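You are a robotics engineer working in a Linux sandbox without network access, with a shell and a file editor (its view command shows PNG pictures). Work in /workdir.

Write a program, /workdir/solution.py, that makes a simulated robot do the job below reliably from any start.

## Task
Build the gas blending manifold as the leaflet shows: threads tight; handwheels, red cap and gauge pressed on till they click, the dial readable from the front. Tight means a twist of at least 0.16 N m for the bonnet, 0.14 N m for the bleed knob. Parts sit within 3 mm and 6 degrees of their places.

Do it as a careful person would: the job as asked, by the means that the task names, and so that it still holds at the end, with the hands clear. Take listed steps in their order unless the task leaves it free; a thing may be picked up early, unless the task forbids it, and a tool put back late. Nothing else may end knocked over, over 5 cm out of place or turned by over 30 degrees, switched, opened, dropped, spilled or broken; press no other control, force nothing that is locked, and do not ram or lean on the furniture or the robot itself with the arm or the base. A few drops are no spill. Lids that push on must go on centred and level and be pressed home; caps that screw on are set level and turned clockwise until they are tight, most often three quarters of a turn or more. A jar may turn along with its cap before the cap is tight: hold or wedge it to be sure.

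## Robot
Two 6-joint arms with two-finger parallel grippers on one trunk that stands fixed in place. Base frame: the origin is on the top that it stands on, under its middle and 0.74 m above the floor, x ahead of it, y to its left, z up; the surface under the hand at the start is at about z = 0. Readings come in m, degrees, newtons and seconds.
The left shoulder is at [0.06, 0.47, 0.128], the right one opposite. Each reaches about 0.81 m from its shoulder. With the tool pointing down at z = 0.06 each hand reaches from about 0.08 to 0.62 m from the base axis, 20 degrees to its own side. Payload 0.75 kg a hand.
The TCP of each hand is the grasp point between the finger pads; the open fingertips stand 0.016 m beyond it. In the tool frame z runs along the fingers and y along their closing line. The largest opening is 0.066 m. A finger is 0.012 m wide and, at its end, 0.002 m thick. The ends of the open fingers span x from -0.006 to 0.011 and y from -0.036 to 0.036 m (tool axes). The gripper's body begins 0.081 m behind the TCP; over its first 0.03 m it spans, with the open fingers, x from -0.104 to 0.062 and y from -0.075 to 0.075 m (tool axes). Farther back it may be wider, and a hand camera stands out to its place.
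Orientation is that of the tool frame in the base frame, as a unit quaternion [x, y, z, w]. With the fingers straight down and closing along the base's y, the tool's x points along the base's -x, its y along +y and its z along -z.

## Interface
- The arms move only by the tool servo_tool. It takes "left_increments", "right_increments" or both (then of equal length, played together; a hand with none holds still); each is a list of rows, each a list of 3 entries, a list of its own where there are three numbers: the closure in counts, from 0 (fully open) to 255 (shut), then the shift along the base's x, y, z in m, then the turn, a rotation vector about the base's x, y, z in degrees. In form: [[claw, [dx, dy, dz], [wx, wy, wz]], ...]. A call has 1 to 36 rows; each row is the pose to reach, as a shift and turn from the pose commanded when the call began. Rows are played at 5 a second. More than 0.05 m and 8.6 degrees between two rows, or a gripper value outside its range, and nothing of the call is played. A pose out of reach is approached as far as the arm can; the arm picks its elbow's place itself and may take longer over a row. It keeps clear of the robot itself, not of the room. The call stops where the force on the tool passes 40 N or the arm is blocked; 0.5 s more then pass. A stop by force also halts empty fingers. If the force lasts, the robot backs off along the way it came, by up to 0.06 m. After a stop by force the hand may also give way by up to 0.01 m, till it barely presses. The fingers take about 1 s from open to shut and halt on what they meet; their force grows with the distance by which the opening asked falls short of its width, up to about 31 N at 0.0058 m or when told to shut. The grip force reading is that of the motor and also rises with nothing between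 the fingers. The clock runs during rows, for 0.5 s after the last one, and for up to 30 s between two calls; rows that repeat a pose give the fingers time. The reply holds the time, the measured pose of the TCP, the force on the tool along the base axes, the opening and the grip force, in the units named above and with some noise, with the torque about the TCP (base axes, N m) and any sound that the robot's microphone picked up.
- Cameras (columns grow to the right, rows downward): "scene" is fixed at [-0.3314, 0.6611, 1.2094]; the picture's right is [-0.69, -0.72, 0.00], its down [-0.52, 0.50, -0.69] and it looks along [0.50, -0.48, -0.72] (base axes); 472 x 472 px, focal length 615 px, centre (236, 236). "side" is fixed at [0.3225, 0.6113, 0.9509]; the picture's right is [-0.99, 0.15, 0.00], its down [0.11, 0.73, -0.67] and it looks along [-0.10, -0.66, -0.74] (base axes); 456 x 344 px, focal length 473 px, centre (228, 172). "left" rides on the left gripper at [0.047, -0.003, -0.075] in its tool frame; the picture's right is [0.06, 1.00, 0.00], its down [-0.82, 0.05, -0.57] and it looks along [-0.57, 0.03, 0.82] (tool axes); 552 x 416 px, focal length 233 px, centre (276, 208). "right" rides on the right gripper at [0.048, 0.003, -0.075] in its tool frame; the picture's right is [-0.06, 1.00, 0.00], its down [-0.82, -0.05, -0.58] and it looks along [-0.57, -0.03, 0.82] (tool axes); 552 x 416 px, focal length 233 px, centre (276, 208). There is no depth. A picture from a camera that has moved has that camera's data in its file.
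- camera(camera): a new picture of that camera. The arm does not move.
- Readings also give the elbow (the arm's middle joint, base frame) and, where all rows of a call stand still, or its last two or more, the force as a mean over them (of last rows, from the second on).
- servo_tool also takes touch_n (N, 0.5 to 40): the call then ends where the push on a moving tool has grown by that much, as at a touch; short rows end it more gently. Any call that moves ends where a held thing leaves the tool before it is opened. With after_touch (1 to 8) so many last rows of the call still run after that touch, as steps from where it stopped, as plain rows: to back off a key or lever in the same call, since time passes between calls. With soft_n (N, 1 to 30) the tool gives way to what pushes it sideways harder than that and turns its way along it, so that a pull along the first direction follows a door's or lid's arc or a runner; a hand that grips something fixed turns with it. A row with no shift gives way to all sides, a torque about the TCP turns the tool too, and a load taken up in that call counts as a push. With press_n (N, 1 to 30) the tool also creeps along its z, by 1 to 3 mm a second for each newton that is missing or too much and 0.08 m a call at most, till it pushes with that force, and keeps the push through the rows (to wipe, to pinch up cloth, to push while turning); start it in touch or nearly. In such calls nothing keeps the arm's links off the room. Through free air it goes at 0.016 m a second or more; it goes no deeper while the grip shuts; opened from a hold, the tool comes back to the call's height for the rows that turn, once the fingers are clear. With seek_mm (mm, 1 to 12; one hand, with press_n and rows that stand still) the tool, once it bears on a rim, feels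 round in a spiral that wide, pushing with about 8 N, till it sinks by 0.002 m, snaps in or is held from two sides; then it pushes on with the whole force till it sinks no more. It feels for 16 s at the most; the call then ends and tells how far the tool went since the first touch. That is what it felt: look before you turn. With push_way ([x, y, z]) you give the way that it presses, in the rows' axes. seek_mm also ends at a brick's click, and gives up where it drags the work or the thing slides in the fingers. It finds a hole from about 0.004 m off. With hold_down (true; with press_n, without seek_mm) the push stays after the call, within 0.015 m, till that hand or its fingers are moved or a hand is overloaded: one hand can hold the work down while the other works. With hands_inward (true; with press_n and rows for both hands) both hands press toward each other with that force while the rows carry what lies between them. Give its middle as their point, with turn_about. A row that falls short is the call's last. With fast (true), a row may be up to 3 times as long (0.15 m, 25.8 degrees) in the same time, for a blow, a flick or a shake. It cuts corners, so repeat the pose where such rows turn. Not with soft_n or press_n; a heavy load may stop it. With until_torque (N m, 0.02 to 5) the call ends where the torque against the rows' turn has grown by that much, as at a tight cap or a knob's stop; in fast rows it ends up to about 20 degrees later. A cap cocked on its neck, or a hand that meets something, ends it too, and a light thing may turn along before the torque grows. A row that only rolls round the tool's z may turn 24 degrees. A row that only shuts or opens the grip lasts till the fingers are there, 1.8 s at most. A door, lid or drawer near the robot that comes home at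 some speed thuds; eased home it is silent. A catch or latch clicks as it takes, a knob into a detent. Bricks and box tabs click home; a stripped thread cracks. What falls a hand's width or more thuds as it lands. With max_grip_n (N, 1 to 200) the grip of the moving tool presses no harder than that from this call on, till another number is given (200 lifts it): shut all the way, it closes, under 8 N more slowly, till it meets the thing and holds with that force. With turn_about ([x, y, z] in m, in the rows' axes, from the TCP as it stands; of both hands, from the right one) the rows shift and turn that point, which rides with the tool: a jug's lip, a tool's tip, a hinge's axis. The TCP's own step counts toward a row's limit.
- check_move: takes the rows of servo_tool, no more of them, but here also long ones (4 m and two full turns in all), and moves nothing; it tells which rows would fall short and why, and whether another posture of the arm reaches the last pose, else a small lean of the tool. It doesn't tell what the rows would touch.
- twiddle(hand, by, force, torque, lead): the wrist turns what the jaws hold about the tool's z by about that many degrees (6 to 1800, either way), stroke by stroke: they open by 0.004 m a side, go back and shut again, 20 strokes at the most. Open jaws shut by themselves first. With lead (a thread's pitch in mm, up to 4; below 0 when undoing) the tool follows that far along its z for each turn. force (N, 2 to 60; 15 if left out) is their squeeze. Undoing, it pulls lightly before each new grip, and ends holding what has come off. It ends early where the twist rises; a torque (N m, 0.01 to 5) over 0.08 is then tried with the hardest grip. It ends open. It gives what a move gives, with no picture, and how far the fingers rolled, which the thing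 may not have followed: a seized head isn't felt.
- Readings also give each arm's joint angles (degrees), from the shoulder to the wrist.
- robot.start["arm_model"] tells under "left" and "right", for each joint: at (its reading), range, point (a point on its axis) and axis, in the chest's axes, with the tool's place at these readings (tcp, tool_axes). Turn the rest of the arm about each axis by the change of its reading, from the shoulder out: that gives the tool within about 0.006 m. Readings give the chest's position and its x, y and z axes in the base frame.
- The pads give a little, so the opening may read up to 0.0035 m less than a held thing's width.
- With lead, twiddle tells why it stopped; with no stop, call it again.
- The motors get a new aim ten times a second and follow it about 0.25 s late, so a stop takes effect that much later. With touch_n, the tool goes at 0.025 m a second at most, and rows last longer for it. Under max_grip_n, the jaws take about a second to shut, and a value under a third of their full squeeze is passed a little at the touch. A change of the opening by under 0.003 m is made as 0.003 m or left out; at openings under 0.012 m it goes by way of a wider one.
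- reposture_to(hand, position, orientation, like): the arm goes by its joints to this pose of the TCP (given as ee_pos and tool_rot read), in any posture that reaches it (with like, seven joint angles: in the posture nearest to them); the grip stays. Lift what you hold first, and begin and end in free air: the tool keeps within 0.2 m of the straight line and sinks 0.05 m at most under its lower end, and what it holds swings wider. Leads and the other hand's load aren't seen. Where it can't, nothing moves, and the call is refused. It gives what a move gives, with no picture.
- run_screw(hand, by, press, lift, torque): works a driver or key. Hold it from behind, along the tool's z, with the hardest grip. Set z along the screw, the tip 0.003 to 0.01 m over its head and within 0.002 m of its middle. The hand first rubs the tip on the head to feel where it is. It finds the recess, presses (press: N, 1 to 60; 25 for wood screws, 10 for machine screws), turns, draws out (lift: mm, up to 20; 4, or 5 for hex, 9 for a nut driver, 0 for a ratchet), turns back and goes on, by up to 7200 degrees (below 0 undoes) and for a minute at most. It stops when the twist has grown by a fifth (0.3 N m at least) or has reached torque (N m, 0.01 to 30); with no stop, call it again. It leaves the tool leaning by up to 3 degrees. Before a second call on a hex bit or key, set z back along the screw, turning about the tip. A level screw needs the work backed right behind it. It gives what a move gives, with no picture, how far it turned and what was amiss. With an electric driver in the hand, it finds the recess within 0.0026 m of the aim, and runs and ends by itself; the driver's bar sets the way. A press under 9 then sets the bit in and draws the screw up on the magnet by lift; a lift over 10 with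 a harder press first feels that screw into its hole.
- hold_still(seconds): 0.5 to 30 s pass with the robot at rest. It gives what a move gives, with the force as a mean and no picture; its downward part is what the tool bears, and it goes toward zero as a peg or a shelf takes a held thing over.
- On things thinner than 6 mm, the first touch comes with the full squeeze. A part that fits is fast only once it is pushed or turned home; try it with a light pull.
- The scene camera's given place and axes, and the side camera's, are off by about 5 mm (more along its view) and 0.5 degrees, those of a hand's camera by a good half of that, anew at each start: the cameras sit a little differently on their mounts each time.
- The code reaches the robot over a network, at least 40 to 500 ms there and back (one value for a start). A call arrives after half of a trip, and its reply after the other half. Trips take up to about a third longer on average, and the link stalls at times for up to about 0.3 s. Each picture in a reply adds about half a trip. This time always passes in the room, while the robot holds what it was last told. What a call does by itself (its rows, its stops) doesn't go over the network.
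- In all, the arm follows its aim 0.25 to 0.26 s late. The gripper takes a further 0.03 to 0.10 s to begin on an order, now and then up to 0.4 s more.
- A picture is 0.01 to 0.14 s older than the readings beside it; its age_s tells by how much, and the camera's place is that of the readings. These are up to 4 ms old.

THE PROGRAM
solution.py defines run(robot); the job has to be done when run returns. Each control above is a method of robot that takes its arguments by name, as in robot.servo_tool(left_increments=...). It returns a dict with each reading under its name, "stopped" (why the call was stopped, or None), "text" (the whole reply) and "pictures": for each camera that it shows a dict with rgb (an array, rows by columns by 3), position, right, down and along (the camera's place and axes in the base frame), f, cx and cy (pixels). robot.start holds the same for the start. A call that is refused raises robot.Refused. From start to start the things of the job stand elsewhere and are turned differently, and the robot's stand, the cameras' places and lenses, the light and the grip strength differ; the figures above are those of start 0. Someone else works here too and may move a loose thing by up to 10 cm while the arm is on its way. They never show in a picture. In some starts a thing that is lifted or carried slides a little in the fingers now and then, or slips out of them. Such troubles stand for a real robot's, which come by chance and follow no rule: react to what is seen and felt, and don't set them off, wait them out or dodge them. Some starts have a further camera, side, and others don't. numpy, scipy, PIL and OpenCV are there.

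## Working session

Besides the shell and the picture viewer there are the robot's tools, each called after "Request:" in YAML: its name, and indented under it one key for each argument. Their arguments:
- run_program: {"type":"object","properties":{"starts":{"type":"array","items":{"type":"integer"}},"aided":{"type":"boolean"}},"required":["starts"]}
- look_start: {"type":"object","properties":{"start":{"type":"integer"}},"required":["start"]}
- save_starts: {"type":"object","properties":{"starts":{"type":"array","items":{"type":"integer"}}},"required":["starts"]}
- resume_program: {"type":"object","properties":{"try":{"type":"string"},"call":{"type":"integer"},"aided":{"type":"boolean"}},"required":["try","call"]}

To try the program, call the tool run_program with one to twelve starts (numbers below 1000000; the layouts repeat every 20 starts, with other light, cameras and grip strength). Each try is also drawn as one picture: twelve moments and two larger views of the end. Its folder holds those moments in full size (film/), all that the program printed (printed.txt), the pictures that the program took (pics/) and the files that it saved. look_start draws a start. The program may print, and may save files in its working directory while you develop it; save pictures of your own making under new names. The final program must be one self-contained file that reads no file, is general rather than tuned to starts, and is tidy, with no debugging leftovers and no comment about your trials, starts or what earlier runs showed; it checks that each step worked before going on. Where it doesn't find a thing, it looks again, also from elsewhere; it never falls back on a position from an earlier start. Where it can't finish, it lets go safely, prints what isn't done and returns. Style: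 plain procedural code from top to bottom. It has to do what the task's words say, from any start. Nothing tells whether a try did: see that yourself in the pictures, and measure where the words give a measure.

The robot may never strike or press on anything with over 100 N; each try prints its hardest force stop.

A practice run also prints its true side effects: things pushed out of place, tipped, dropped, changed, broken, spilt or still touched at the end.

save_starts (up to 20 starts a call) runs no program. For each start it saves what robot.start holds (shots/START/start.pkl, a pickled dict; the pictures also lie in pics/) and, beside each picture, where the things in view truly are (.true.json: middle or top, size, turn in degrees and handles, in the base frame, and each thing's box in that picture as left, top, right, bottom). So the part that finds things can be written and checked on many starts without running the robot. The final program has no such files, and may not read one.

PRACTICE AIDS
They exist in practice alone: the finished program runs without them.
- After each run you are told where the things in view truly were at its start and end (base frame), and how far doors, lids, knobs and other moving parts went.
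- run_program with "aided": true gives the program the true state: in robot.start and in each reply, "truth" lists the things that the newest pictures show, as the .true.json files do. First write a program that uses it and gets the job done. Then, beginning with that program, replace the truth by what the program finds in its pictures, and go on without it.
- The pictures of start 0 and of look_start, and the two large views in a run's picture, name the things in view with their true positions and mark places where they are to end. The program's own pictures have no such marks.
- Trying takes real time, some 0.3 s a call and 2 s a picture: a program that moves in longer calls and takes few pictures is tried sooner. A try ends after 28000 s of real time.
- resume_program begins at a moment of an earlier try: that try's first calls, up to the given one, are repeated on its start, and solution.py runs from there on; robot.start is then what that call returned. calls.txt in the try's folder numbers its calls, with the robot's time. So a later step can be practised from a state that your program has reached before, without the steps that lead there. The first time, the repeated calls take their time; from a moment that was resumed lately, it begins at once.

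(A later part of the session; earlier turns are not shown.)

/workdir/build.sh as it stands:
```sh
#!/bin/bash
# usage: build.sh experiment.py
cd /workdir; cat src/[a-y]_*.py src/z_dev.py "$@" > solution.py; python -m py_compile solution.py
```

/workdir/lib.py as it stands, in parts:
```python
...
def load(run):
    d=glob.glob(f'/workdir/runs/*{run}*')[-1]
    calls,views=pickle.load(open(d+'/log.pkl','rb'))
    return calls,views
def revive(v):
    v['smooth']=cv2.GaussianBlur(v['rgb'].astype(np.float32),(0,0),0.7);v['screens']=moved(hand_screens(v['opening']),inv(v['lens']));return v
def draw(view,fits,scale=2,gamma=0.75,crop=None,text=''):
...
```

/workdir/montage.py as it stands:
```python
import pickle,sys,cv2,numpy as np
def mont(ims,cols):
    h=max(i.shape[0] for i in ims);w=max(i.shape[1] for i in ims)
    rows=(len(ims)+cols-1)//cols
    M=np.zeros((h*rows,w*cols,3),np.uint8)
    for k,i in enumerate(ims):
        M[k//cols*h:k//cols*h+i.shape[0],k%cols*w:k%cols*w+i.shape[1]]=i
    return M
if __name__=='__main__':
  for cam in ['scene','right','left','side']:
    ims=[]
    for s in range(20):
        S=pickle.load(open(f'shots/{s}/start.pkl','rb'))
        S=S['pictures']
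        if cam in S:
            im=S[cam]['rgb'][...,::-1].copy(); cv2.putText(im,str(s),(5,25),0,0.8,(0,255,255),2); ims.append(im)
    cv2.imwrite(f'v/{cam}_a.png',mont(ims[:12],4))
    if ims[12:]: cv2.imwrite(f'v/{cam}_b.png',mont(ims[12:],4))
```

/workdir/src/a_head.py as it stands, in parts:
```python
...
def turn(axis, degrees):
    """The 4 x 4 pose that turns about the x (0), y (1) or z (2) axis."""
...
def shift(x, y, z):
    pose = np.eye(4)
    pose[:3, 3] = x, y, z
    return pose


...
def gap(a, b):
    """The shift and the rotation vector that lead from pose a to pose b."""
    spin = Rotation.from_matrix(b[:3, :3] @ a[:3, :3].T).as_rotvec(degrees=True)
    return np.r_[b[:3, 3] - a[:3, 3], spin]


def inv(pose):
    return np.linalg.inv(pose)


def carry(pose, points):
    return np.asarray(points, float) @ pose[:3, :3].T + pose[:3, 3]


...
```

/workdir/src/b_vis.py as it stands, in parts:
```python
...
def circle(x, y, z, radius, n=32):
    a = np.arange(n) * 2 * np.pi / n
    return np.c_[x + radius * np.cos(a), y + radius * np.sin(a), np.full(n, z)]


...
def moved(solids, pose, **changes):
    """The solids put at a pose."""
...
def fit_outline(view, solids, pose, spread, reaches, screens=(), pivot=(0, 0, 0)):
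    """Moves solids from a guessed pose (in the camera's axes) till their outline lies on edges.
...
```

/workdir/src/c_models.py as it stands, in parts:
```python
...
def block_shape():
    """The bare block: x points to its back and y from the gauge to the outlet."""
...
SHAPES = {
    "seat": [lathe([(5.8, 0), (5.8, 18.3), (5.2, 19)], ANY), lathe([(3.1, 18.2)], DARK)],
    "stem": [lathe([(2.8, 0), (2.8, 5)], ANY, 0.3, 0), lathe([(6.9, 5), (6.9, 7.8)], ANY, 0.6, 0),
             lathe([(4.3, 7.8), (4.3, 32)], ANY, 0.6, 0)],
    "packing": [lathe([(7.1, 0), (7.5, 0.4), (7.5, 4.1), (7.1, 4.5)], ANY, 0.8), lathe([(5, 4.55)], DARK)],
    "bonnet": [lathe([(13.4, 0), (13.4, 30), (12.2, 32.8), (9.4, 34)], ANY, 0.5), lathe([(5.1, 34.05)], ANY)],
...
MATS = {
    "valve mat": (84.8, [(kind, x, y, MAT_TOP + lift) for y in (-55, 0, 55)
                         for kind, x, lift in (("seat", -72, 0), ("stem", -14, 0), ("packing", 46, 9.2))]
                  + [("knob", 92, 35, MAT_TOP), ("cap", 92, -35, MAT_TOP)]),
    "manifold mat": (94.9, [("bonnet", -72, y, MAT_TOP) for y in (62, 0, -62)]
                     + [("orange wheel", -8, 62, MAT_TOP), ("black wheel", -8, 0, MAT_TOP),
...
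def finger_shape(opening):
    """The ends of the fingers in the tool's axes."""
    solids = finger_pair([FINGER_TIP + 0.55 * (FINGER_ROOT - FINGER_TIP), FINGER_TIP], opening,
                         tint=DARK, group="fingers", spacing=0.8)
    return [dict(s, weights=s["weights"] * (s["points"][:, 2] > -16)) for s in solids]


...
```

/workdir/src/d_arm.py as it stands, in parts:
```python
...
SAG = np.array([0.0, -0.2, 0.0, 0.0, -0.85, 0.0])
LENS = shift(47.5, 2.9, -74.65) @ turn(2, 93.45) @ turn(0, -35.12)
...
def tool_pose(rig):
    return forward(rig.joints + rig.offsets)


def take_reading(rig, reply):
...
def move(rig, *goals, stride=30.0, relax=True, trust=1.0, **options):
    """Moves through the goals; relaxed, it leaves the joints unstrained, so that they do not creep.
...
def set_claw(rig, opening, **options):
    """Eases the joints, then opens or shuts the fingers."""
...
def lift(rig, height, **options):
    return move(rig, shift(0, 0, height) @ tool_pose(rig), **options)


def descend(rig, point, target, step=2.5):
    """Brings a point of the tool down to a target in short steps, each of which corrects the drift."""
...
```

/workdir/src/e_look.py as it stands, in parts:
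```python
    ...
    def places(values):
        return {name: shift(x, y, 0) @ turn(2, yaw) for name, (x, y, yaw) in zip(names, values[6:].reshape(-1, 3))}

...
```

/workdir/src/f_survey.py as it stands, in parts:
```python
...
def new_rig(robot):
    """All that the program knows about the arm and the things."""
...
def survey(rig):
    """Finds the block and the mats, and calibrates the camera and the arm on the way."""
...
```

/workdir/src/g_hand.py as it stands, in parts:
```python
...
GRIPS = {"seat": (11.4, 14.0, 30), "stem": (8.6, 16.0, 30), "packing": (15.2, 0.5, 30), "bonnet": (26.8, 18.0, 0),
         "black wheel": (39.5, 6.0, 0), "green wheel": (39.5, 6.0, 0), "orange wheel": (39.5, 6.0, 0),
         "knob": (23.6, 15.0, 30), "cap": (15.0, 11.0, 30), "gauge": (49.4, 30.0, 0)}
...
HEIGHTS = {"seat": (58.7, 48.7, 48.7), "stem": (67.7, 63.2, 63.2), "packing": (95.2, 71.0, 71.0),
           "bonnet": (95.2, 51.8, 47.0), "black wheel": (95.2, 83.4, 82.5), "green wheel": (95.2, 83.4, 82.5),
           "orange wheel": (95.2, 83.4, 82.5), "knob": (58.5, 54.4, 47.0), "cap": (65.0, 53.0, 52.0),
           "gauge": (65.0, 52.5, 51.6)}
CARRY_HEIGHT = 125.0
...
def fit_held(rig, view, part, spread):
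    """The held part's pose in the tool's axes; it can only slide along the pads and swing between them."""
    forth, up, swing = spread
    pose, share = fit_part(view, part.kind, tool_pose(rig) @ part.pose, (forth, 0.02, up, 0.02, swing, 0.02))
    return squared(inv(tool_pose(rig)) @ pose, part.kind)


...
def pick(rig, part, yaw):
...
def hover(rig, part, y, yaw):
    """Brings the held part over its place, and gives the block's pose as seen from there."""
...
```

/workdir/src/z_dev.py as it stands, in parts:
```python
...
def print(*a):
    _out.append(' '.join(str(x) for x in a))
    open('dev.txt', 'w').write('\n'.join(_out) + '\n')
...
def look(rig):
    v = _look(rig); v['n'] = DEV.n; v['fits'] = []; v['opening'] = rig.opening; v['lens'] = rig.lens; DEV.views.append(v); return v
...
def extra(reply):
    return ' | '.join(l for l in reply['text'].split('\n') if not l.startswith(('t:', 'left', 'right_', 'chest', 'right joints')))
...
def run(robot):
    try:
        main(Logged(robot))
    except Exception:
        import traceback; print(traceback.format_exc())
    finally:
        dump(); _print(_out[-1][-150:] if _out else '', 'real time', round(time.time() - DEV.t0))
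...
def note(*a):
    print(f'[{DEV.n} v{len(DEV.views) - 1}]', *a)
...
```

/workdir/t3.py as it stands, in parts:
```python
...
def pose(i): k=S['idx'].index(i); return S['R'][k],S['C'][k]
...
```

```bash
cd /workdir && cat > t23.py <<'E'
import re,glob,numpy as np,cv2,sys
OFF=[(0, 0), (0, 0), (1.2, 0), (-1.2, 0), (0, 1.2), (0, -1.2)]
Z={'seat':57,'stem':66.7,'packing':94.5,'bonnet':58.3,'wheel':93,'cap':62.5,'gauge':62}
YAW={'seat':30,'stem':30,'packing':30,'bonnet':135,'wheel':0,'cap':30,'gauge':90}
def vec(s): return np.array([float(x) for x in re.findall(r'-?\d+\.?\d*',s)])
rows=[]
for d in sorted(glob.glob('runs/021_*')):
    cur=None
    def flush(blocked):
        if not cur or not tr: return
        T=np.array(tr); z=Z[cur]
        if blocked: p=T[max(0,np.argmax(T[:,2]<T[-1,2]+0.6))]; p=np.r_[p[:2],T[-1,2]]
        else: p=np.r_[[np.interp(-z,-T[:,2],T[:,k]) for k in (0,1)],z]
        a=np.radians(YAW[cur]); R=np.array([[np.cos(a),np.sin(a)],[-np.sin(a),np.cos(a)]])
        rows.append((cur,d[-1],blocked,*(R@p[:2]+OFF[att]),p[2]))
    for l in open(d+'/dev.txt'):
        if '=====' in l:
            flush(False); k=[k for k in Z if k in l]; cur=k[0] if k else None; tr=[]; att=0
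        elif '  down' in l: tr.append(vec(l.split('down')[1])[:3])
        elif 'BLOCKED' in l: flush(True); tr=[]; att+=1
    flush(False)
ims=[]
for k in Z:
    im=np.full((400,400,3),255,np.uint8)
    for r in (1,2): cv2.circle(im,(200,200),80*r,(200,200,200),1)
    cv2.line(im,(0,200),(400,200),(200,200,200));cv2.line(im,(200,0),(200,400),(200,200,200))
    for kk,s,b,x,y,z in rows:
        if kk==k: cv2.putText(im,s,(int(200+80*x)-5,int(200-80*y)+5),0,0.5,(0,0,255) if b else (0,140,0),2 if b else 1)
    cv2.putText(im,k,(5,20),0,0.7,(0,0,0),2); ims.append(im)
from montage import mont
cv2.imwrite('v/a.png',mont(ims,4))
E
python t23.py
```

```text
(no output)
```

View /workdir/v/a.png

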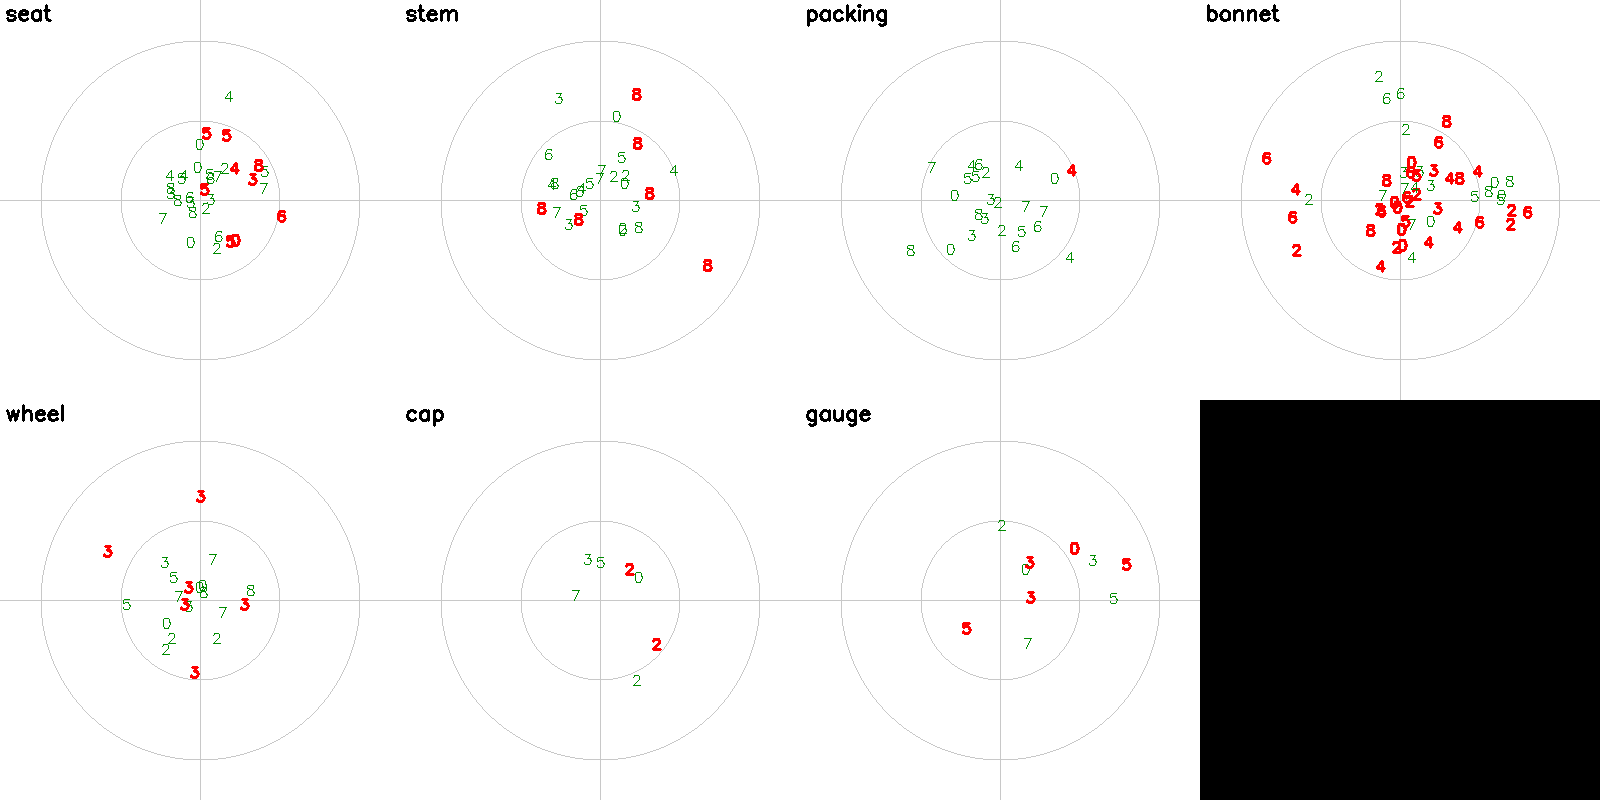

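```bash
cd /workdir && awk '/===== green/{f=1} /BLOCKED green/{if(f)exit} f' runs/021_start3/dev.txt | grep -v down | cut -c1-130; awk '/===== stem 48/{f=1} /BLOCKED stem/{if(f)exit} f' runs/021_start8/dev.txt | cut -c1-130;  grep -B40 -m1 "BLOCKED bonnet" runs/021_start4/dev.txt | grep -v down | tail -14 | cut -c1-130; grep -B3 "TROUBLE the bonnet" runs/021_start5/dev.txt | cut -c1-130; ls runs/021_start4 runs/021_start8 | tr '\n' ' '
```

```text
[593 v93] ===== green wheel -15.0 t 810.9
[595 v94] sight manifold mat 0.74/224 [-0.01 -0.15 -0.19  0.1  -0.36  0.05]
[595 v94]   fit green wheel 0.71/93 [-0.04  0.12 -0.01 -0.01  0.07  0.  ]
[597 v95] sight manifold mat 0.78/184 [ 0.16  0.12 -0.46  0.05 -0.46  0.07]
[597 v95]   fit green wheel 0.68/91 [-0.04  0.2   0.    0.   -0.03  0.  ]
[601 v95] before close [-1.   -0.17  0.12 -0.09 -0.09 -0.02]
[602] t=824.1 closed pos [ 321.7  -595.52   28.88] F [0.14, -0.16, -0.59] M [-0.16, -0.17, 0.02] w 38.8 32.9 
[603 v96]   fit green wheel 0.68/89 [-0.63 -0.   -0.    0.   -0.01 -0.  ]
[603 v96] in hand [ 0.09  0.    0.68  0.   -0.04  0.  ]
[604] t=827.6 lifted pos [ 323.52 -595.67  146.82] F [1.7, -0.9, 0.1] M [0.03, 0.18, 0.02] w 38.8 32.6 
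[607 v97] sight block 0.87/674 [-0.72 -0.29  0.19 -0.01 -0.11 -0.03]
[607 v97]   fit green wheel 0.63/88 [-0.6  -0.   -3.11  0.   -0.75  0.  ]
[609 v98] sight block 0.88/624 [-0.51 -0.21  0.26 -0.03 -0.1  -0.03]
[609 v98]   fit green wheel 0.62/88 [-0.54 -0.   -3.13  0.   -0.93  0.  ]
[114 v26] ===== stem 48.0 t 132.5
[116 v27] sight valve mat 0.71/451 [-1.85  1.87  0.37  0.4  -0.31  0.66]
[116 v27]   fit stem 0.75/42 [-0.15 -0.38 -0.    0.    0.01  0.  ]
[118 v28] sight valve mat 0.57/306 [-3.73 -0.6  -0.3   0.74 -1.01  0.47]
[118 v28]   fit stem 0.76/43 [-0.42 -0.74 -0.01  0.    0.07  0.  ]
[123 v28] before close [ 0.32 -0.01 -0.22 -0.21  0.73  0.07]
[124] t=144.2 closed pos [305.37 -17.52  38.96] F [0.77, 1.12, -0.17] M [-0.1, 0.16, -0.03] w 7.5 33.6 
[125 v29]   fit stem 0.44/20 [ 0.03  0.    0.    0.   -0.    0.  ]
[125 v29] in hand [-0.3   0.    0.36  0.   -0.35  0.  ]
[126] t=147.3 lifted pos [305.14 -15.81 151.92] F [3.2, 6.0, 0.1] M [-0.24, 0.04, 0.01] w 7.5 32.9 
[129 v30] sight block 0.85/306 [-1.59  1.69  0.71 -0.06  0.14  0.07]
[129 v30]   fit stem 0.36/20 [ 0.01  0.   -0.01 -0.    0.   -0.  ]
[131 v31] sight block 0.85/322 [-1.65  2.04  0.57  0.01  0.12  0.11]
[131 v31]   fit stem 0.33/20 [ 0.    0.   -0.01  0.    0.03 -0.  ]
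[137 v31]   down [-0.11 -0.35 66.97] [0.5, 1.1, 4.6] 
[138 v31]   down [ 0.47  0.65 66.91] [0.4, 0.5, 6.4] 
[139 v31]   down [ 0.57  0.67 66.81] [0.3, 0.3, 6.9] 
[383 v72] sight manifold mat 0.80/447 [ 0.49  0.01  0.26 -0.28 -0.38  0.02]
[383 v72]   fit bonnet 0.77/81 [ 0.15 -0.05  0.   -0.03  0.04  0.  ]
[385 v73] sight manifold mat 0.79/413 [ 0.16  0.22  0.23 -0.32 -0.37  0.17]
[385 v73]   fit bonnet 0.70/82 [ 0.14  0.06 -0.   -0.17 -0.03  0.  ]
[390 v73] before close [ 0.04  0.52  0.01  0.22  0.18 -0.4 ]
[391] t=587.9 closed pos [ 252.8  -533.17   42.26] F [2.69, -1.14, 0.14] M [0.1, 0.19, 0.0] w 25.2 30.4 
[392 v74]   fit bonnet 0.65/67 [ 0.63 -0.    0.   -0.    0.   -0.  ]
[392 v74] in hand [ 0.07  0.   -0.01  0.    0.05  0.  ]
[393] t=591.6 lifted pos [ 252.64 -533.8   159.13] F [0.0, 0.1, -1.0] M [-0.05, 0.11, 0.04] w 25.2 29.9 
[396 v75] sight block 0.82/341 [-0.21 -0.59  0.15 -0.   -0.19  0.04]
[396 v75]   fit bonnet 0.71/68 [-0.61 -0.   -0.47 -0.   -0.09 -0.  ]
[398 v76] sight block 0.80/312 [ 0.05 -0.35  0.39 -0.04 -0.17  0.13]
[398 v76]   fit bonnet 0.71/68 [-0.61  0.   -0.45 -0.   -0.14 -0.  ]
[418 v76] BLOCKED bonnet 61.44969448259991
[536 v89] ===== bonnet -78.0 t 745.2
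[538 v90] sight manifold mat 0.75/330 [-0.3   0.4  -0.33  0.   -0.3   0.05]
[538 v90]   fit bonnet 0.02/81 [ 0.01 -0.02  0.    0.    0.    0.  ]
[538 v90] TROUBLE the bonnet is not where it was
runs/021_start4: cp_bonnet-15.pkl cp_bonnet48.pkl cp_packing-15.pkl cp_packing-78.pkl cp_packing48.pkl cp_seat-15.pkl cp_seat-78.pkl cp_seat48.pkl cp_stem-15.pkl cp_stem-78.pkl cp_stem48.pkl cp_survey.pkl dev.txt pics printed.txt scene_561.png solution.py  runs/021_start8: cp_bonnet-15.pkl cp_bonnet-78.pkl cp_greenwheel-15.pkl cp_orangewheel-78.pkl cp_packing-15.pkl cp_packing-78.pkl cp_seat-15.pkl cp_seat-78.pkl cp_seat48.pkl cp_stem-15.pkl cp_stem-78.pkl cp_stem48.pkl cp_survey.pkl dev.txt pics printed.txt scene_214.png solution.py 
```

```bash
cd /workdir && ls runs/021_start8/pics | head -8; ls runs/021_start8/pics | wc -l; cat runs/021_start8/printed.txt | tail -3; python - <<'E'
from lib import *
def pic(run,i,r=55,scale=4,c=(283,170)):
    fs=sorted(f for f in glob.glob(f'runs/{run}/pics/*right.png'))
    im=cv2.imread(fs[i+1]); im=(255*(im/255.)**0.75).astype(np.uint8)
    im=cv2.resize(im[c[1]-r:c[1]+r,c[0]-r:c[0]+r],None,fx=scale,fy=scale,interpolation=cv2.INTER_CUBIC)[::-1,::-1].copy()
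    cv2.putText(im,f'{run[-1]} {i}',(4,16),0,0.5,(0,255,255),1); return im
ims=[pic('021_start8',i) for i in (28,29,30,32)]+[pic('021_start4',i,r=73,scale=3) for i in (74,76,77,80)]+[pic('021_start5',i,r=73,scale=3,c=(283,130)) for i in (90,)]+[pic('021_start4',i) for i in (47,49,50)]
cv2.imwrite('v/a.png',mont(ims,4))
E
```

```text
000_left.json
000_left.png
000_right.json
000_right.png
000_scene.json
000_scene.png
000_side.json
000_side.png
246
```

View /workdir/v/a.png

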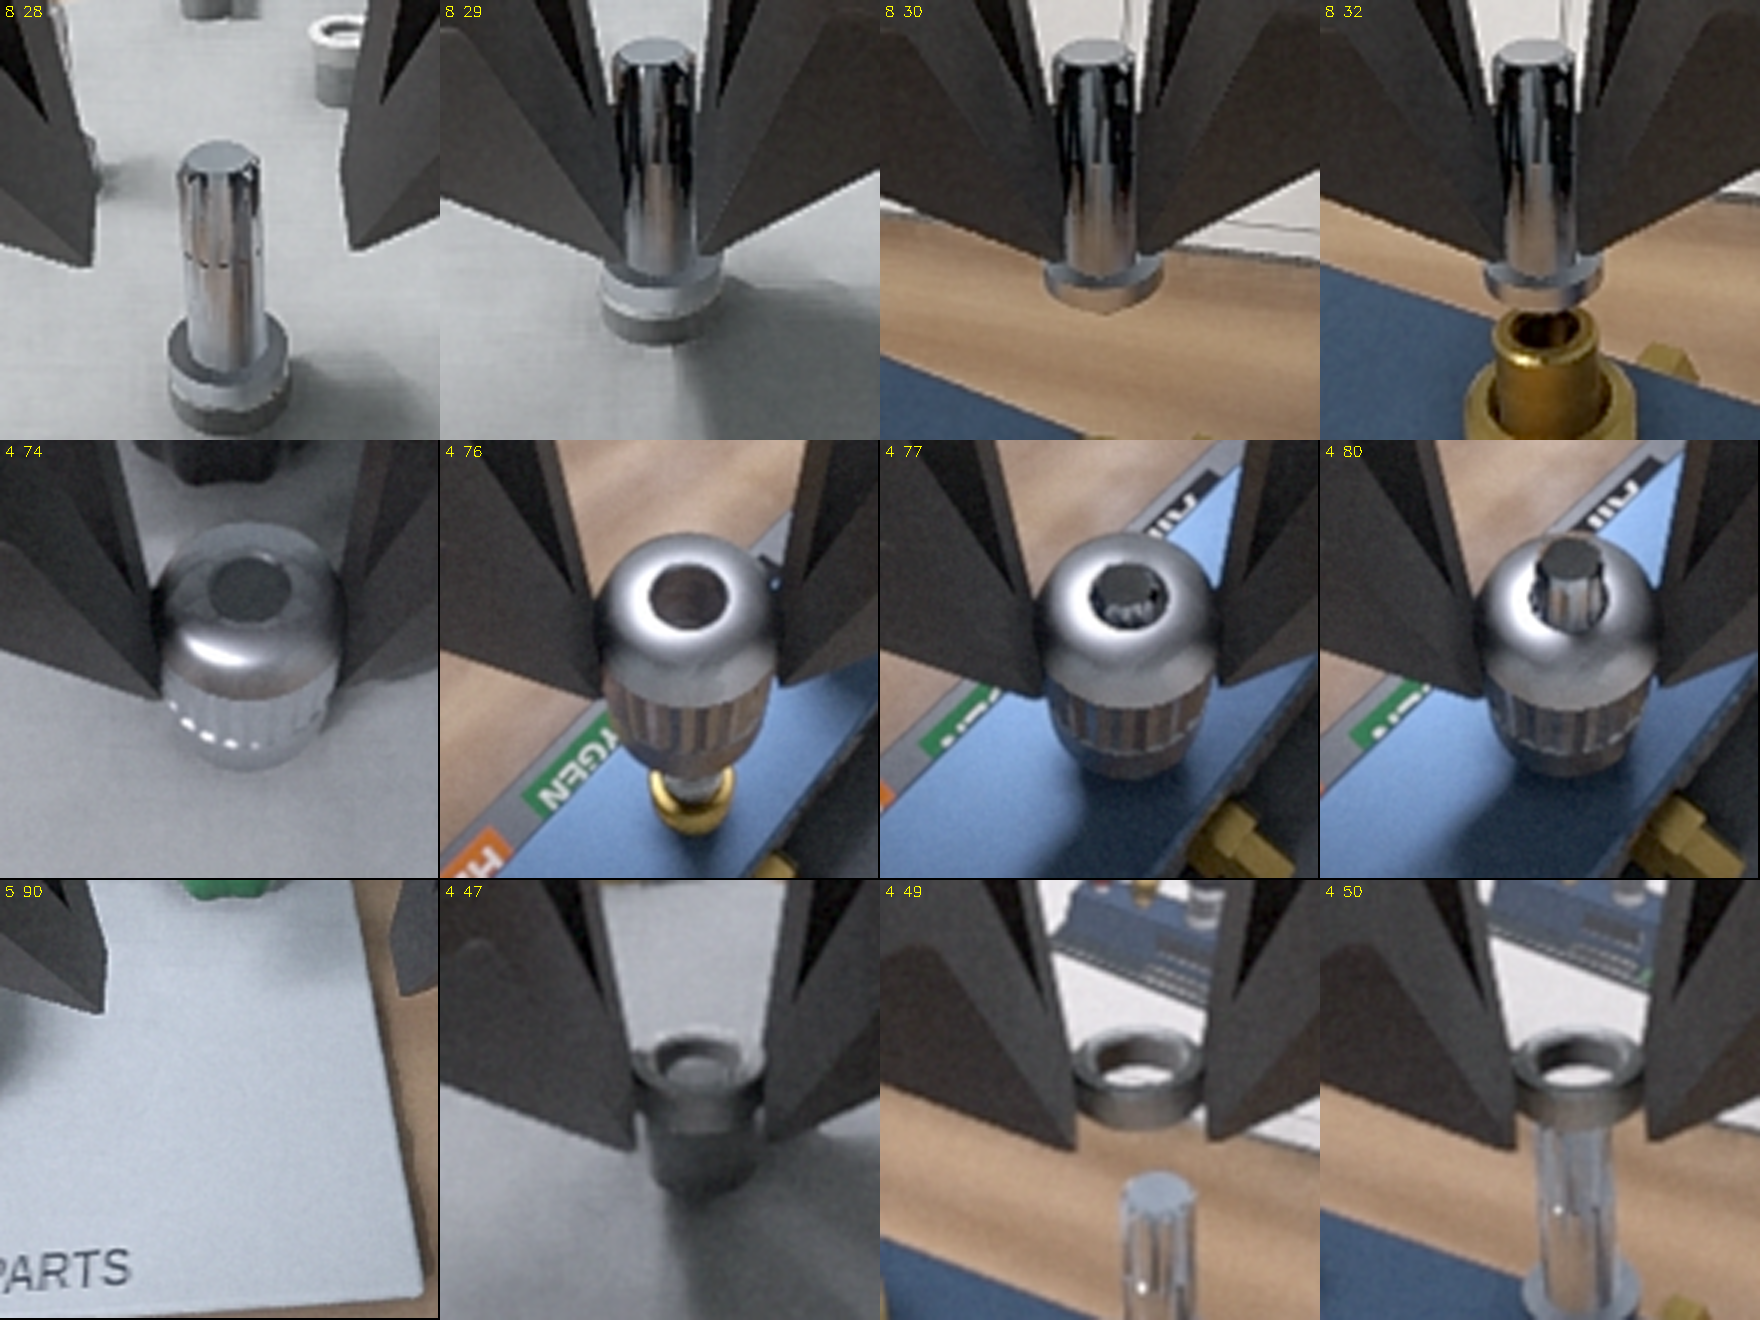

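```bash
cd /workdir && cat > x10.py <<'E'
def main(robot):
    rig = new_rig(robot)
    survey(rig)
    for kind, y, yaw in ('seat', 48, 30), ('bonnet', -15, 135):
        part = next(part for part in rig.parts if part.kind == kind and part.holder in MATS)
        mouth, rest, home = HEIGHTS[kind]; rim = 58.7
        pick(rig, part, 0)
        move(rig, rig.places["block"] @ shift(0, y, CARRY_HEIGHT + 5) @ turn(2, yaw) @ inv(part.pose))
        block = hover(rig, part, y, yaw)
        axis = block @ shift(0, y, 0) @ turn(2, yaw)
        foot = lambda: (inv(axis) @ tool_pose(rig) @ part.pose)[:3, 3]
        for k in range(5):
            a = np.radians(72 * k + 20)
            descend(rig, part.pose[:3, 3], carry(axis, (2.0 * np.cos(a), 2.0 * np.sin(a), rim + 0.5)), 3.5)
            note(kind, 'from', foot()); t = rig.reply['t']
            r = rig.robot.servo_tool(right_increments=[[255, [0, 0, 0], [0, 0, 0]]] * 2, press_n=4, seek_mm=4, push_way=[0, 0, -1])
            take_reading(rig, r); rig.slack = -SAG
            note('   to', foot(), round(r['t'] - t, 1), r['right_contact_force'], extra(r))
            move(rig, axis @ shift(*foot()[:2], rim + 9) @ inv(part.pose), stride=4)
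            fit_held(rig, look(rig), part, (0.7, 1.5, 2))
            move(rig, axis @ shift(0, 0, rim + 7) @ inv(part.pose), stride=4, relax=False)
        descend(rig, part.pose[:3, 3], carry(axis, (0, 0, rim + 0.5)), 3.5)
        r = rig.robot.servo_tool(right_increments=[[255, [0, 0, 0], [0, 0, 0]]] * 2, press_n=4, seek_mm=4, push_way=[0, 0, -1])
        take_reading(rig, r); rig.slack = -SAG
        note('   to', foot(), r['right_contact_force'], extra(r))
        set_claw(rig, GRIPS[kind][0] + 16); part.holder, part.pose = 'block', shift(0, y, rest); lift(rig, 90)
E
./build.sh x10.py
```

```text
(no output)
```

Request:
run_program:
  starts: [6,2]

```text
start 6: the program ran to its end; ended at 276 s after 125 calls; force stops 0; side effects: none; picture: runs/022_start6/film.png
truly, at the start (base frame, m): manifold block middle [0.326, -0.249, 0.033], turned -89.0 degrees; valve seat middle [0.248, 0.1, 0.017], turned -90.0 degrees; valve stem middle [0.306, 0.1, 0.024], turned -90.0 degrees; stem packing middle [0.366, 0.1, 0.02], turned -90.0 degrees; valve seat middle [0.248, 0.045, 0.017], turned -90.0 degrees; valve stem middle [0.306, 0.045, 0.024], turned -90.0 degrees; stem packing middle [0.366, 0.045, 0.02], turned -90.0 degrees; valve seat middle [0.248, -0.01, 0.017], turned -90.0 degrees; valve stem middle [0.306, -0.01, 0.024], turned -90.0 degrees; stem packing middle [0.366, -0.01, 0.02], turned -90.0 degrees; bonnet middle [0.248, -0.473, 0.025], turned -90.0 degrees; black handwheel middle [0.312, -0.535, 0.018], turned -90.0 degrees; bonnet middle [0.248, -0.535, 0.025], turned -90.0 degrees; green handwheel middle [0.312, -0.597, 0.018], turned -90.0 degrees; bonnet middle [0.248, -0.597, 0.025], turned -90.0 degrees; orange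 handwheel middle [0.312, -0.473, 0.018], turned -90.0 degrees
truly, at the end (base frame, m): manifold block middle [0.325, -0.249, 0.033], turned -89.0 degrees; valve seat middle [0.248, 0.1, 0.017], turned -90.0 degrees; valve stem middle [0.306, 0.1, 0.024], turned -90.0 degrees; stem packing middle [0.366, 0.1, 0.02], turned -90.0 degrees; valve seat middle [0.248, 0.045, 0.017], turned -90.0 degrees; valve stem middle [0.306, 0.045, 0.024], turned -90.0 degrees; stem packing middle [0.366, 0.045, 0.02], turned -90.0 degrees; valve seat middle [0.324, -0.201, 0.058], turned -103.0 degrees; valve stem middle [0.306, -0.01, 0.024], turned -90.0 degrees; stem packing middle [0.366, -0.01, 0.02], turned -90.0 degrees; bonnet middle [0.215, -0.184, 0.014], turned -75.0 degrees; black handwheel middle [0.312, -0.535, 0.018], turned -90.0 degrees; bonnet middle [0.248, -0.535, 0.025], turned -90.0 degrees; green handwheel middle [0.312, -0.597, 0.018], turned -90.0 degrees; bonnet middle [0.248, -0.597, 0.025], turned -90.0 degrees; orange handwheel middle [0.312, -0.473, 0.018], turned -90.0 degrees
.0102, 0.0082, -0.006] | stopped in row 2 (right hand): it sank and bears again, or is held from two sides; the commanded pose is now the measured one real time 411

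start 2: the program ran to its end; ended at 148 s after 70 calls; force stops 0; side effects: none; picture: runs/022_start2/film.png
truly, at the start (base frame, m): manifold block middle [0.294, -0.24, 0.033], turned -94.0 degrees; valve seat middle [0.248, 0.1, 0.017], turned -90.0 degrees; valve stem middle [0.306, 0.1, 0.024], turned -90.0 degrees; stem packing middle [0.366, 0.1, 0.02], turned -90.0 degrees; valve seat middle [0.248, 0.045, 0.017], turned -90.0 degrees; valve stem middle [0.306, 0.045, 0.024], turned -90.0 degrees; stem packing middle [0.366, 0.045, 0.02], turned -90.0 degrees; valve seat middle [0.248, -0.01, 0.017], turned -90.0 degrees; valve stem middle [0.306, -0.01, 0.024], turned -90.0 degrees; stem packing middle [0.366, -0.01, 0.02], turned -90.0 degrees; bonnet middle [0.248, -0.473, 0.025], turned -90.0 degrees; black handwheel middle [0.312, -0.535, 0.018], turned -90.0 degrees; bonnet middle [0.248, -0.535, 0.025], turned -90.0 degrees; green handwheel middle [0.312, -0.597, 0.018], turned -90.0 degrees; bonnet middle [0.248, -0.597, 0.025], turned -90.0 degrees; orange handwheel middle [0.312, -0.473, 0.018], turned -90.0 degrees
truly, at the end (base frame, m): manifold block middle [0.294, -0.24, 0.033], turned -94.0 degrees; valve seat middle [0.248, 0.1, 0.017], turned -90.0 degrees; valve stem middle [0.306, 0.1, 0.024], turned -90.0 degrees; stem packing middle [0.366, 0.1, 0.02], turned -90.0 degrees; valve seat middle [0.248, 0.045, 0.017], turned -90.0 degrees; valve stem middle [0.306, 0.045, 0.024], turned -90.0 degrees; stem packing middle [0.366, 0.045, 0.02], turned -90.0 degrees; valve seat middle [0.298, -0.192, 0.058], turned -108.0 degrees; valve stem middle [0.306, -0.01, 0.024], turned -90.0 degrees; stem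 packing middle [0.366, -0.01, 0.02], turned -90.0 degrees; bonnet middle [0.274, -0.501, 0.025], turned -90.0 degrees; black handwheel middle [0.312, -0.535, 0.018], turned -90.0 degrees; bonnet middle [0.248, -0.535, 0.025], turned -90.0 degrees; green handwheel middle [0.312, -0.597, 0.018], turned -90.0 degrees; bonnet middle [0.248, -0.597, 0.025], turned -90.0 degrees; orange handwheel middle [0.312, -0.473, 0.018], turned -90.0 degrees

  File "solution.py", line 719, in pick
    raise Trouble(f"the {part.kind} is not where it was")
<run_path>.Trouble: the bonnet is not where it was
 real time 202
```

```bash
cd /workdir && for d in runs/022_*; do grep -E "from|  to|fit" $d/dev.txt | cut -c1-260; done
```

```text
[15 v6]   fit seat 0.94/53 [-0.08 -0.26 -0.    0.03 -0.03 -0.  ]
[17 v7]   fit seat 0.97/54 [-0.06 -0.18 -0.   -0.03  0.   -0.  ]
[24 v8]   fit seat 0.71/52 [ 0.03 -0.   -0.    0.    0.   -0.  ]
[28 v9]   fit seat 0.50/50 [ 0.09 -0.    1.15 -0.   -0.14 -0.  ]
[30 v10]   fit seat 0.42/51 [ 0.08 -0.    0.19 -0.    0.16  0.  ]
[34 v10] seat from [ 1.4  -0.34 57.61]
[35 v10]    to [ 2.53 -0.86 49.29] 4.5 [-1.7, 0.3, 5.5] the right tool went since the first touch: [0.0001, -0.0003, -0.0081] | stopped in row 2 (right hand): it sank and bears again, or is held from two sides; the commanded pose is now the measured one
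[37 v11]   fit seat 0.43/53 [ 0.07 -0.   -0.25 -0.   -0.97 -0.  ]
[40 v11] seat from [-0.41  1.92 58.81]
[41 v11]    to [ 4.76 -0.68 53.36] 12.3 [0.3, 0.9, 1.8] the right tool went since the first touch: [0.0055, -0.0007, -0.0057] | stopped in row 2 (right hand): it sank and bears again, or is held from two sides; the commanded pose is now the measured one
[43 v12]   fit seat 0.44/53 [ 0.01  0.   -0.39  0.   -0.19  0.  ]
[46 v12] seat from [-3.94 -0.48 57.91]
[47 v12]    to [-11.75   5.95  44.64] 16.6 [-0.4, 1.3, 1.5] the right tool went since the first touch: [-0.0109, 0.0016, -0.0128] | stopped in row 2 (right hand): it sank and bears again, or is held from two sides; the commanded pose is now the measured one
[49 v13]   fit seat 0.37/50 [ 0.39  0.    0.88  0.   -0.75  0.  ]
[53 v13] seat from [-0.75 -1.7  59.77]
[54 v13]    to [ 5.42 -1.01 49.76] 9.0 [-1.5, 1.1, 3.3] the right tool went since the first touch: [0.0044, 0.0013, -0.0054] | stopped in row 2 (right hand): it sank and bears again, or is held from two sides; the commanded pose is now the measured one
[56 v14]   fit seat 0.34/51 [0.   0.   0.9  0.   0.17 0.  ]
[59 v14] seat from [ 0.32 -2.59 56.16]
[60 v14]    to [ 5.22 -0.94 49.31] 14.0 [-1.7, -0.2, 5.8] the right tool went since the first touch: [0.0016, 0.0006, -0.0042] | stopped in row 2 (right hand): it sank and bears again, or is held from two sides; the commanded pose is now the measured one
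[62 v15]   fit seat 0.31/51 [ 0.09  0.    0.89  0.   -0.05  0.  ]
[66 v15]    to [ 5.3  -0.98 49.77] [-1.4, 0.3, 4.3] the right tool went since the first touch: [0.0022, -0.0021, -0.0055] | stopped in row 2 (right hand): it sank and bears again, or is held from two sides; the commanded pose is now the measured one
[70 v16]   fit bonnet 0.04/81 [ 0.02 -0.03  0.    0.    0.    0.  ]
[14 v6]   fit seat 0.84/52 [-0.04 -0.18 -0.    0.02 -0.05 -0.  ]
[16 v7]   fit seat 0.91/53 [-0.06 -0.18 -0.01 -0.04  0.01  0.  ]
[22 v8]   fit seat 0.38/50 [ 0.37  0.    0.01  0.   -0.    0.  ]
[26 v9]   fit seat 0.39/49 [ 0.18  0.    0.75  0.    0.23 -0.  ]
[28 v10]   fit seat 0.45/51 [ 0.06  0.   -0.44  0.   -0.1  -0.  ]
[31 v10] seat from [ 1.28  0.21 59.9 ]
[32 v10]    to [ 1.3   0.35 48.75] 4.2 [-0.2, -0.2, 0.6] the right tool went since the first touch: [-0.0002, -0.0006, -0.0079] | stopped in row 2 (right hand): it sank and bears again, or is held from two sides; the commanded pose is now the measured one
[34 v11]   fit seat 0.66/48 [0.15 0.   1.45 0.   0.06 0.  ]
[37 v11] seat from [ 0.77  1.36 58.92]
[38 v11]    to [ 0.69 -0.02 48.78] 8.3 [0.1, -0.2, 0.7] the right tool went since the first touch: [-0.0023, -0.0052, -0.0096] | stopped in row 2 (right hand): it sank and bears again, or is held from two sides; the commanded pose is now the measured one
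[40 v12]   fit seat 0.53/50 [ 0.02 -0.    0.85 -0.    0.86  0.  ]
[43 v12] seat from [-2.51  0.91 59.31]
[44 v12]    to [-2.34  0.44 48.65] 19.2 [6.4, 4.4, 1.9] the right tool went since the first touch: [-0.0022, -0.0016, 0.0001]
[46 v13]   fit seat 0.36/51 [ 0.01 -0.   -0.45  0.    0.17 -0.  ]
[48 v13] seat from [-0.79 -1.76 59.59]
[49 v13]    to [-2.86 -2.22 53.37] 17.4 [-6.3, 2.5, 8.8] the right tool went since the first touch: [-0.0016, -0.0029, -0.0037]
[51 v14]   fit seat 0.17/50 [ 0.1   0.    0.48  0.   -0.15  0.  ]
[54 v14] seat from [ 1.27 -1.9  59.31]
[55 v14]    to [ 0.07  0.43 48.99] 14.3 [1.0, -0.3, 0.6] the right tool went since the first touch: [-0.0066, -0.0023, -0.0061] | stopped in row 2 (right hand): it sank and bears again, or is held from two sides; the commanded pose is now the measured one
[57 v15]   fit seat 0.29/51 [-0.13  0.   -0.51  0.    0.37 -0.  ]
[61 v15]    to [-0.98  0.33 48.97] [0.2, -0.1, 0.9] the right tool went since the first touch: [-0.0015, -0.0012, -0.003] | stopped in row 2 (right hand): it sank and bears again, or is held from two sides; the commanded pose is now the measured one
[65 v16]   fit bonnet 0.77/80 [-0.11 -0.   -0.   -0.05 -0.01 -0.  ]
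[67 v17]   fit bonnet 0.72/82 [ 0.04  0.03 -0.   -0.14 -0.01 -0.  ]
[72 v18]   fit bonnet 0.64/66 [-0.87  0.   -0.01 -0.   -0.01  0.  ]
[76 v19]   fit bonnet 0.72/68 [ 0.13 -0.    0.18 -0.   -0.16 -0.  ]
[78 v20]   fit bonnet 0.72/67 [ 0.04 -0.    0.48 -0.   -0.24 -0.  ]
[92 v20] bonnet from [ 2.13  0.8  58.99]
[93 v20]    to [ 0.39  1.32 51.66] 8.7 [-1.0, -1.1, 1.6] the right tool went since the first touch: [0.0007, -0.0015, -0.0075] | stopped in row 2 (right hand): it sank and bears again, or is held from two sides; the commanded pose is now the measured one
[95 v21]   fit bonnet 0.71/68 [ 0.03 -0.    0.32 -0.    0.43  0.  ]
[98 v21] bonnet from [ 0.01  2.28 59.17]
[99 v21]    to [ 0.6   1.72 51.13] 18.2 [4.0, 2.9, 6.5] the right tool went since the first touch: [-0.0009, -0.0004, -0.0006]
[101 v22]   fit bonnet 0.75/67 [ 0.31 -0.    0.38  0.   -0.01 -0.  ]
[104 v22] bonnet from [-2.36  0.42 59.15]
[105 v22]    to [ 0.33  1.84 51.01] 9.6 [-1.5, -0.7, 1.3] the right tool went since the first touch: [-0.0029, 0.0015, -0.0075] | stopped in row 2 (right hand): it sank and bears again, or is held from two sides; the commanded pose is now the measured one
[107 v23]   fit bonnet 0.65/67 [ 0.23 -0.    0.64 -0.   -0.26 -0.  ]
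[110 v23] bonnet from [-1.42 -1.69 59.36]
[111 v23]    to [ 0.4   1.9  50.74] 9.7 [-0.9, -0.6, 0.9] the right tool went since the first touch: [-0.0031, -0.001, -0.0075] | stopped in row 2 (right hand): it sank and bears again, or is held from two sides; the commanded pose is now the measured one
[113 v24]   fit bonnet 0.73/67 [ 0.27 -0.    0.83 -0.    0.2   0.  ]
[116 v24] bonnet from [ 2.24 -1.5  59.06]
[117 v24]    to [ 8.3   0.92 53.31] 9.5 [-1.5, -0.1, 3.0] the right tool went since the first touch: [-0.0055, 0.0038, -0.005] | stopped in row 2 (right hand): it sank and bears again, or is held from two sides; the commanded pose is now the measured one
[119 v25]   fit bonnet 0.29/67 [ 0.39  0.    0.92  0.    0.65 -0.  ]
[123 v25]    to [12.47  1.12 53.82] [-0.9, 0.1, 3.3] the right tool went since the first touch: [-0.0102, 0.0082, -0.006] | stopped in row 2 (right hand): it sank and bears again, or is held from two sides; the commanded pose is now the measured one
```

```bash
cd /workdir && cat > t24.py <<'E'
from lib import *
c,vs=load('022_start6')
block=block_shape()+moved(SHAPES['seat'],shift(0,48,48.7))
for i in (18,19,20,21,22,23,24):
    v=revive(vs[i])
    P=v['fits'][-1]['pose']   # held part in camera axes
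    f=fit_outline(v,SHAPES['bonnet'],P,(1,1,1,2,2,.1),(4,2,2),v['screens'],(0,0,18))
    print(i,'free in-hand',round(f['share'],2),gap(np.eye(4),inv(P)@f['pose']),end=' ')
    ff=fit_outline(v,finger_shape(v['opening']),inv(v['lens']),(3,3,3,.3,.3,.3),(4,2,2),moved(SHAPES['bonnet'],P,margin=1))
    print('fingers',round(ff['share'],2),round(ff['length']),gap(np.eye(4),v['lens']@ff['pose'])[:3])
    if i==20: W=v['camera']@v['fits'][0]['pose']
for i in (19,20,21,22,23,24):
    v=vs[i]; P=v['fits'][-1]['pose']
    f=fit_outline(v,block,inv(v['camera'])@W,(2,2,1.5,.4,.4,.6),(6,3,2),v['screens']+moved(SHAPES['bonnet'],P,margin=1.5),(0,-15,58))
    A=shift(0,-15,58)@turn(2,135)
    print(i,round(f['share'],2),gap(np.eye(4),inv(W@A)@v['camera']@f['pose']@A),'tool',gap(np.eye(4),inv(W@A)@v['camera']@P))
    v['fits']=[f,v['fits'][-1]]
cv2.imwrite('v/a.png',mont([draw(vs[i],vs[i]['fits'],2)[200:,100:1000] for i in (20,22)],2))
print(vs[0]['lens'],gap(LENS,vs[5]['lens']))
E
python t24.py
```

```text
18 free in-hand 0.68 [ 0.02 -0.18  0.09 -0.58 -0.29  0.  ] fingers 0.94 113 [ 0.06 -0.02 -0.01]
19 free in-hand 0.74 [ 0.06 -0.21  0.04 -0.08 -0.13 -0.  ] fingers 0.87 114 [ 0.27 -0.08 -0.74]
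20 free in-hand 0.72 [ 0.04 -0.16  0.12  0.11 -0.15 -0.  ] fingers 0.91 114 [ 0.29 -0.09 -0.81]
21 free in-hand 0.75 [ 0.21 -0.35 -0.1  -0.6  -0.25  0.  ] fingers 0.86 115 [ 0.31 -0.08 -0.95]
22 free in-hand 0.75 [ 0.02 -0.01  0.01  0.14 -0.09 -0.  ] fingers 0.94 115 [ 0.3  -0.09 -0.92]
23 free in-hand 0.73 [ 0.06 -0.47  0.04 -1.03 -0.13 -0.  ] fingers 0.87 114 [ 0.34 -0.08 -1.02]
24 free in-hand 0.75 [-0.   -0.13  0.05 -0.16 -0.03  0.  ] fingers 0.86 113 [ 0.31 -0.08 -0.92]
19 0.88 [-0.03 -0.22  0.19 -0.01  0.04  0.06] tool [-2.48 -2.54 63.4  -0.36 -0.18 -0.43]
20 0.89 [ 0.01  0.02 -0.05 -0.01  0.    0.  ] tool [ 2.22  1.18 48.19  0.06 -0.44  0.41]
21 0.89 [-0.    0.03  0.32  0.02  0.18  0.04] tool [ 0.1  -3.65  9.11 -0.86  0.53 -0.08]
22 0.87 [-0.11  0.31  0.32 -0.03  0.1  -0.02] tool [ 1.64  5.7   3.11  0.58 -0.29  0.01]
23 0.88 [ 0.04  0.23  0.3   0.    0.09 -0.06] tool [-0.12 -2.17 10.01 -0.86 -0.28  0.12]
24 0.89 [-0.15  0.53  0.28  0.    0.12 -0.03] tool [-0.58 -2.65  9.84 -0.93  0.01  0.21]
[[ -0.06  -0.82  -0.57  47.5 ]
 [  1.    -0.05  -0.03   2.9 ]
 [  0.    -0.58   0.82 -74.65]
 [  0.     0.     0.     1.  ]] [-3.55  0.74  0.35 -0.13  0.07  0.2 ]
```

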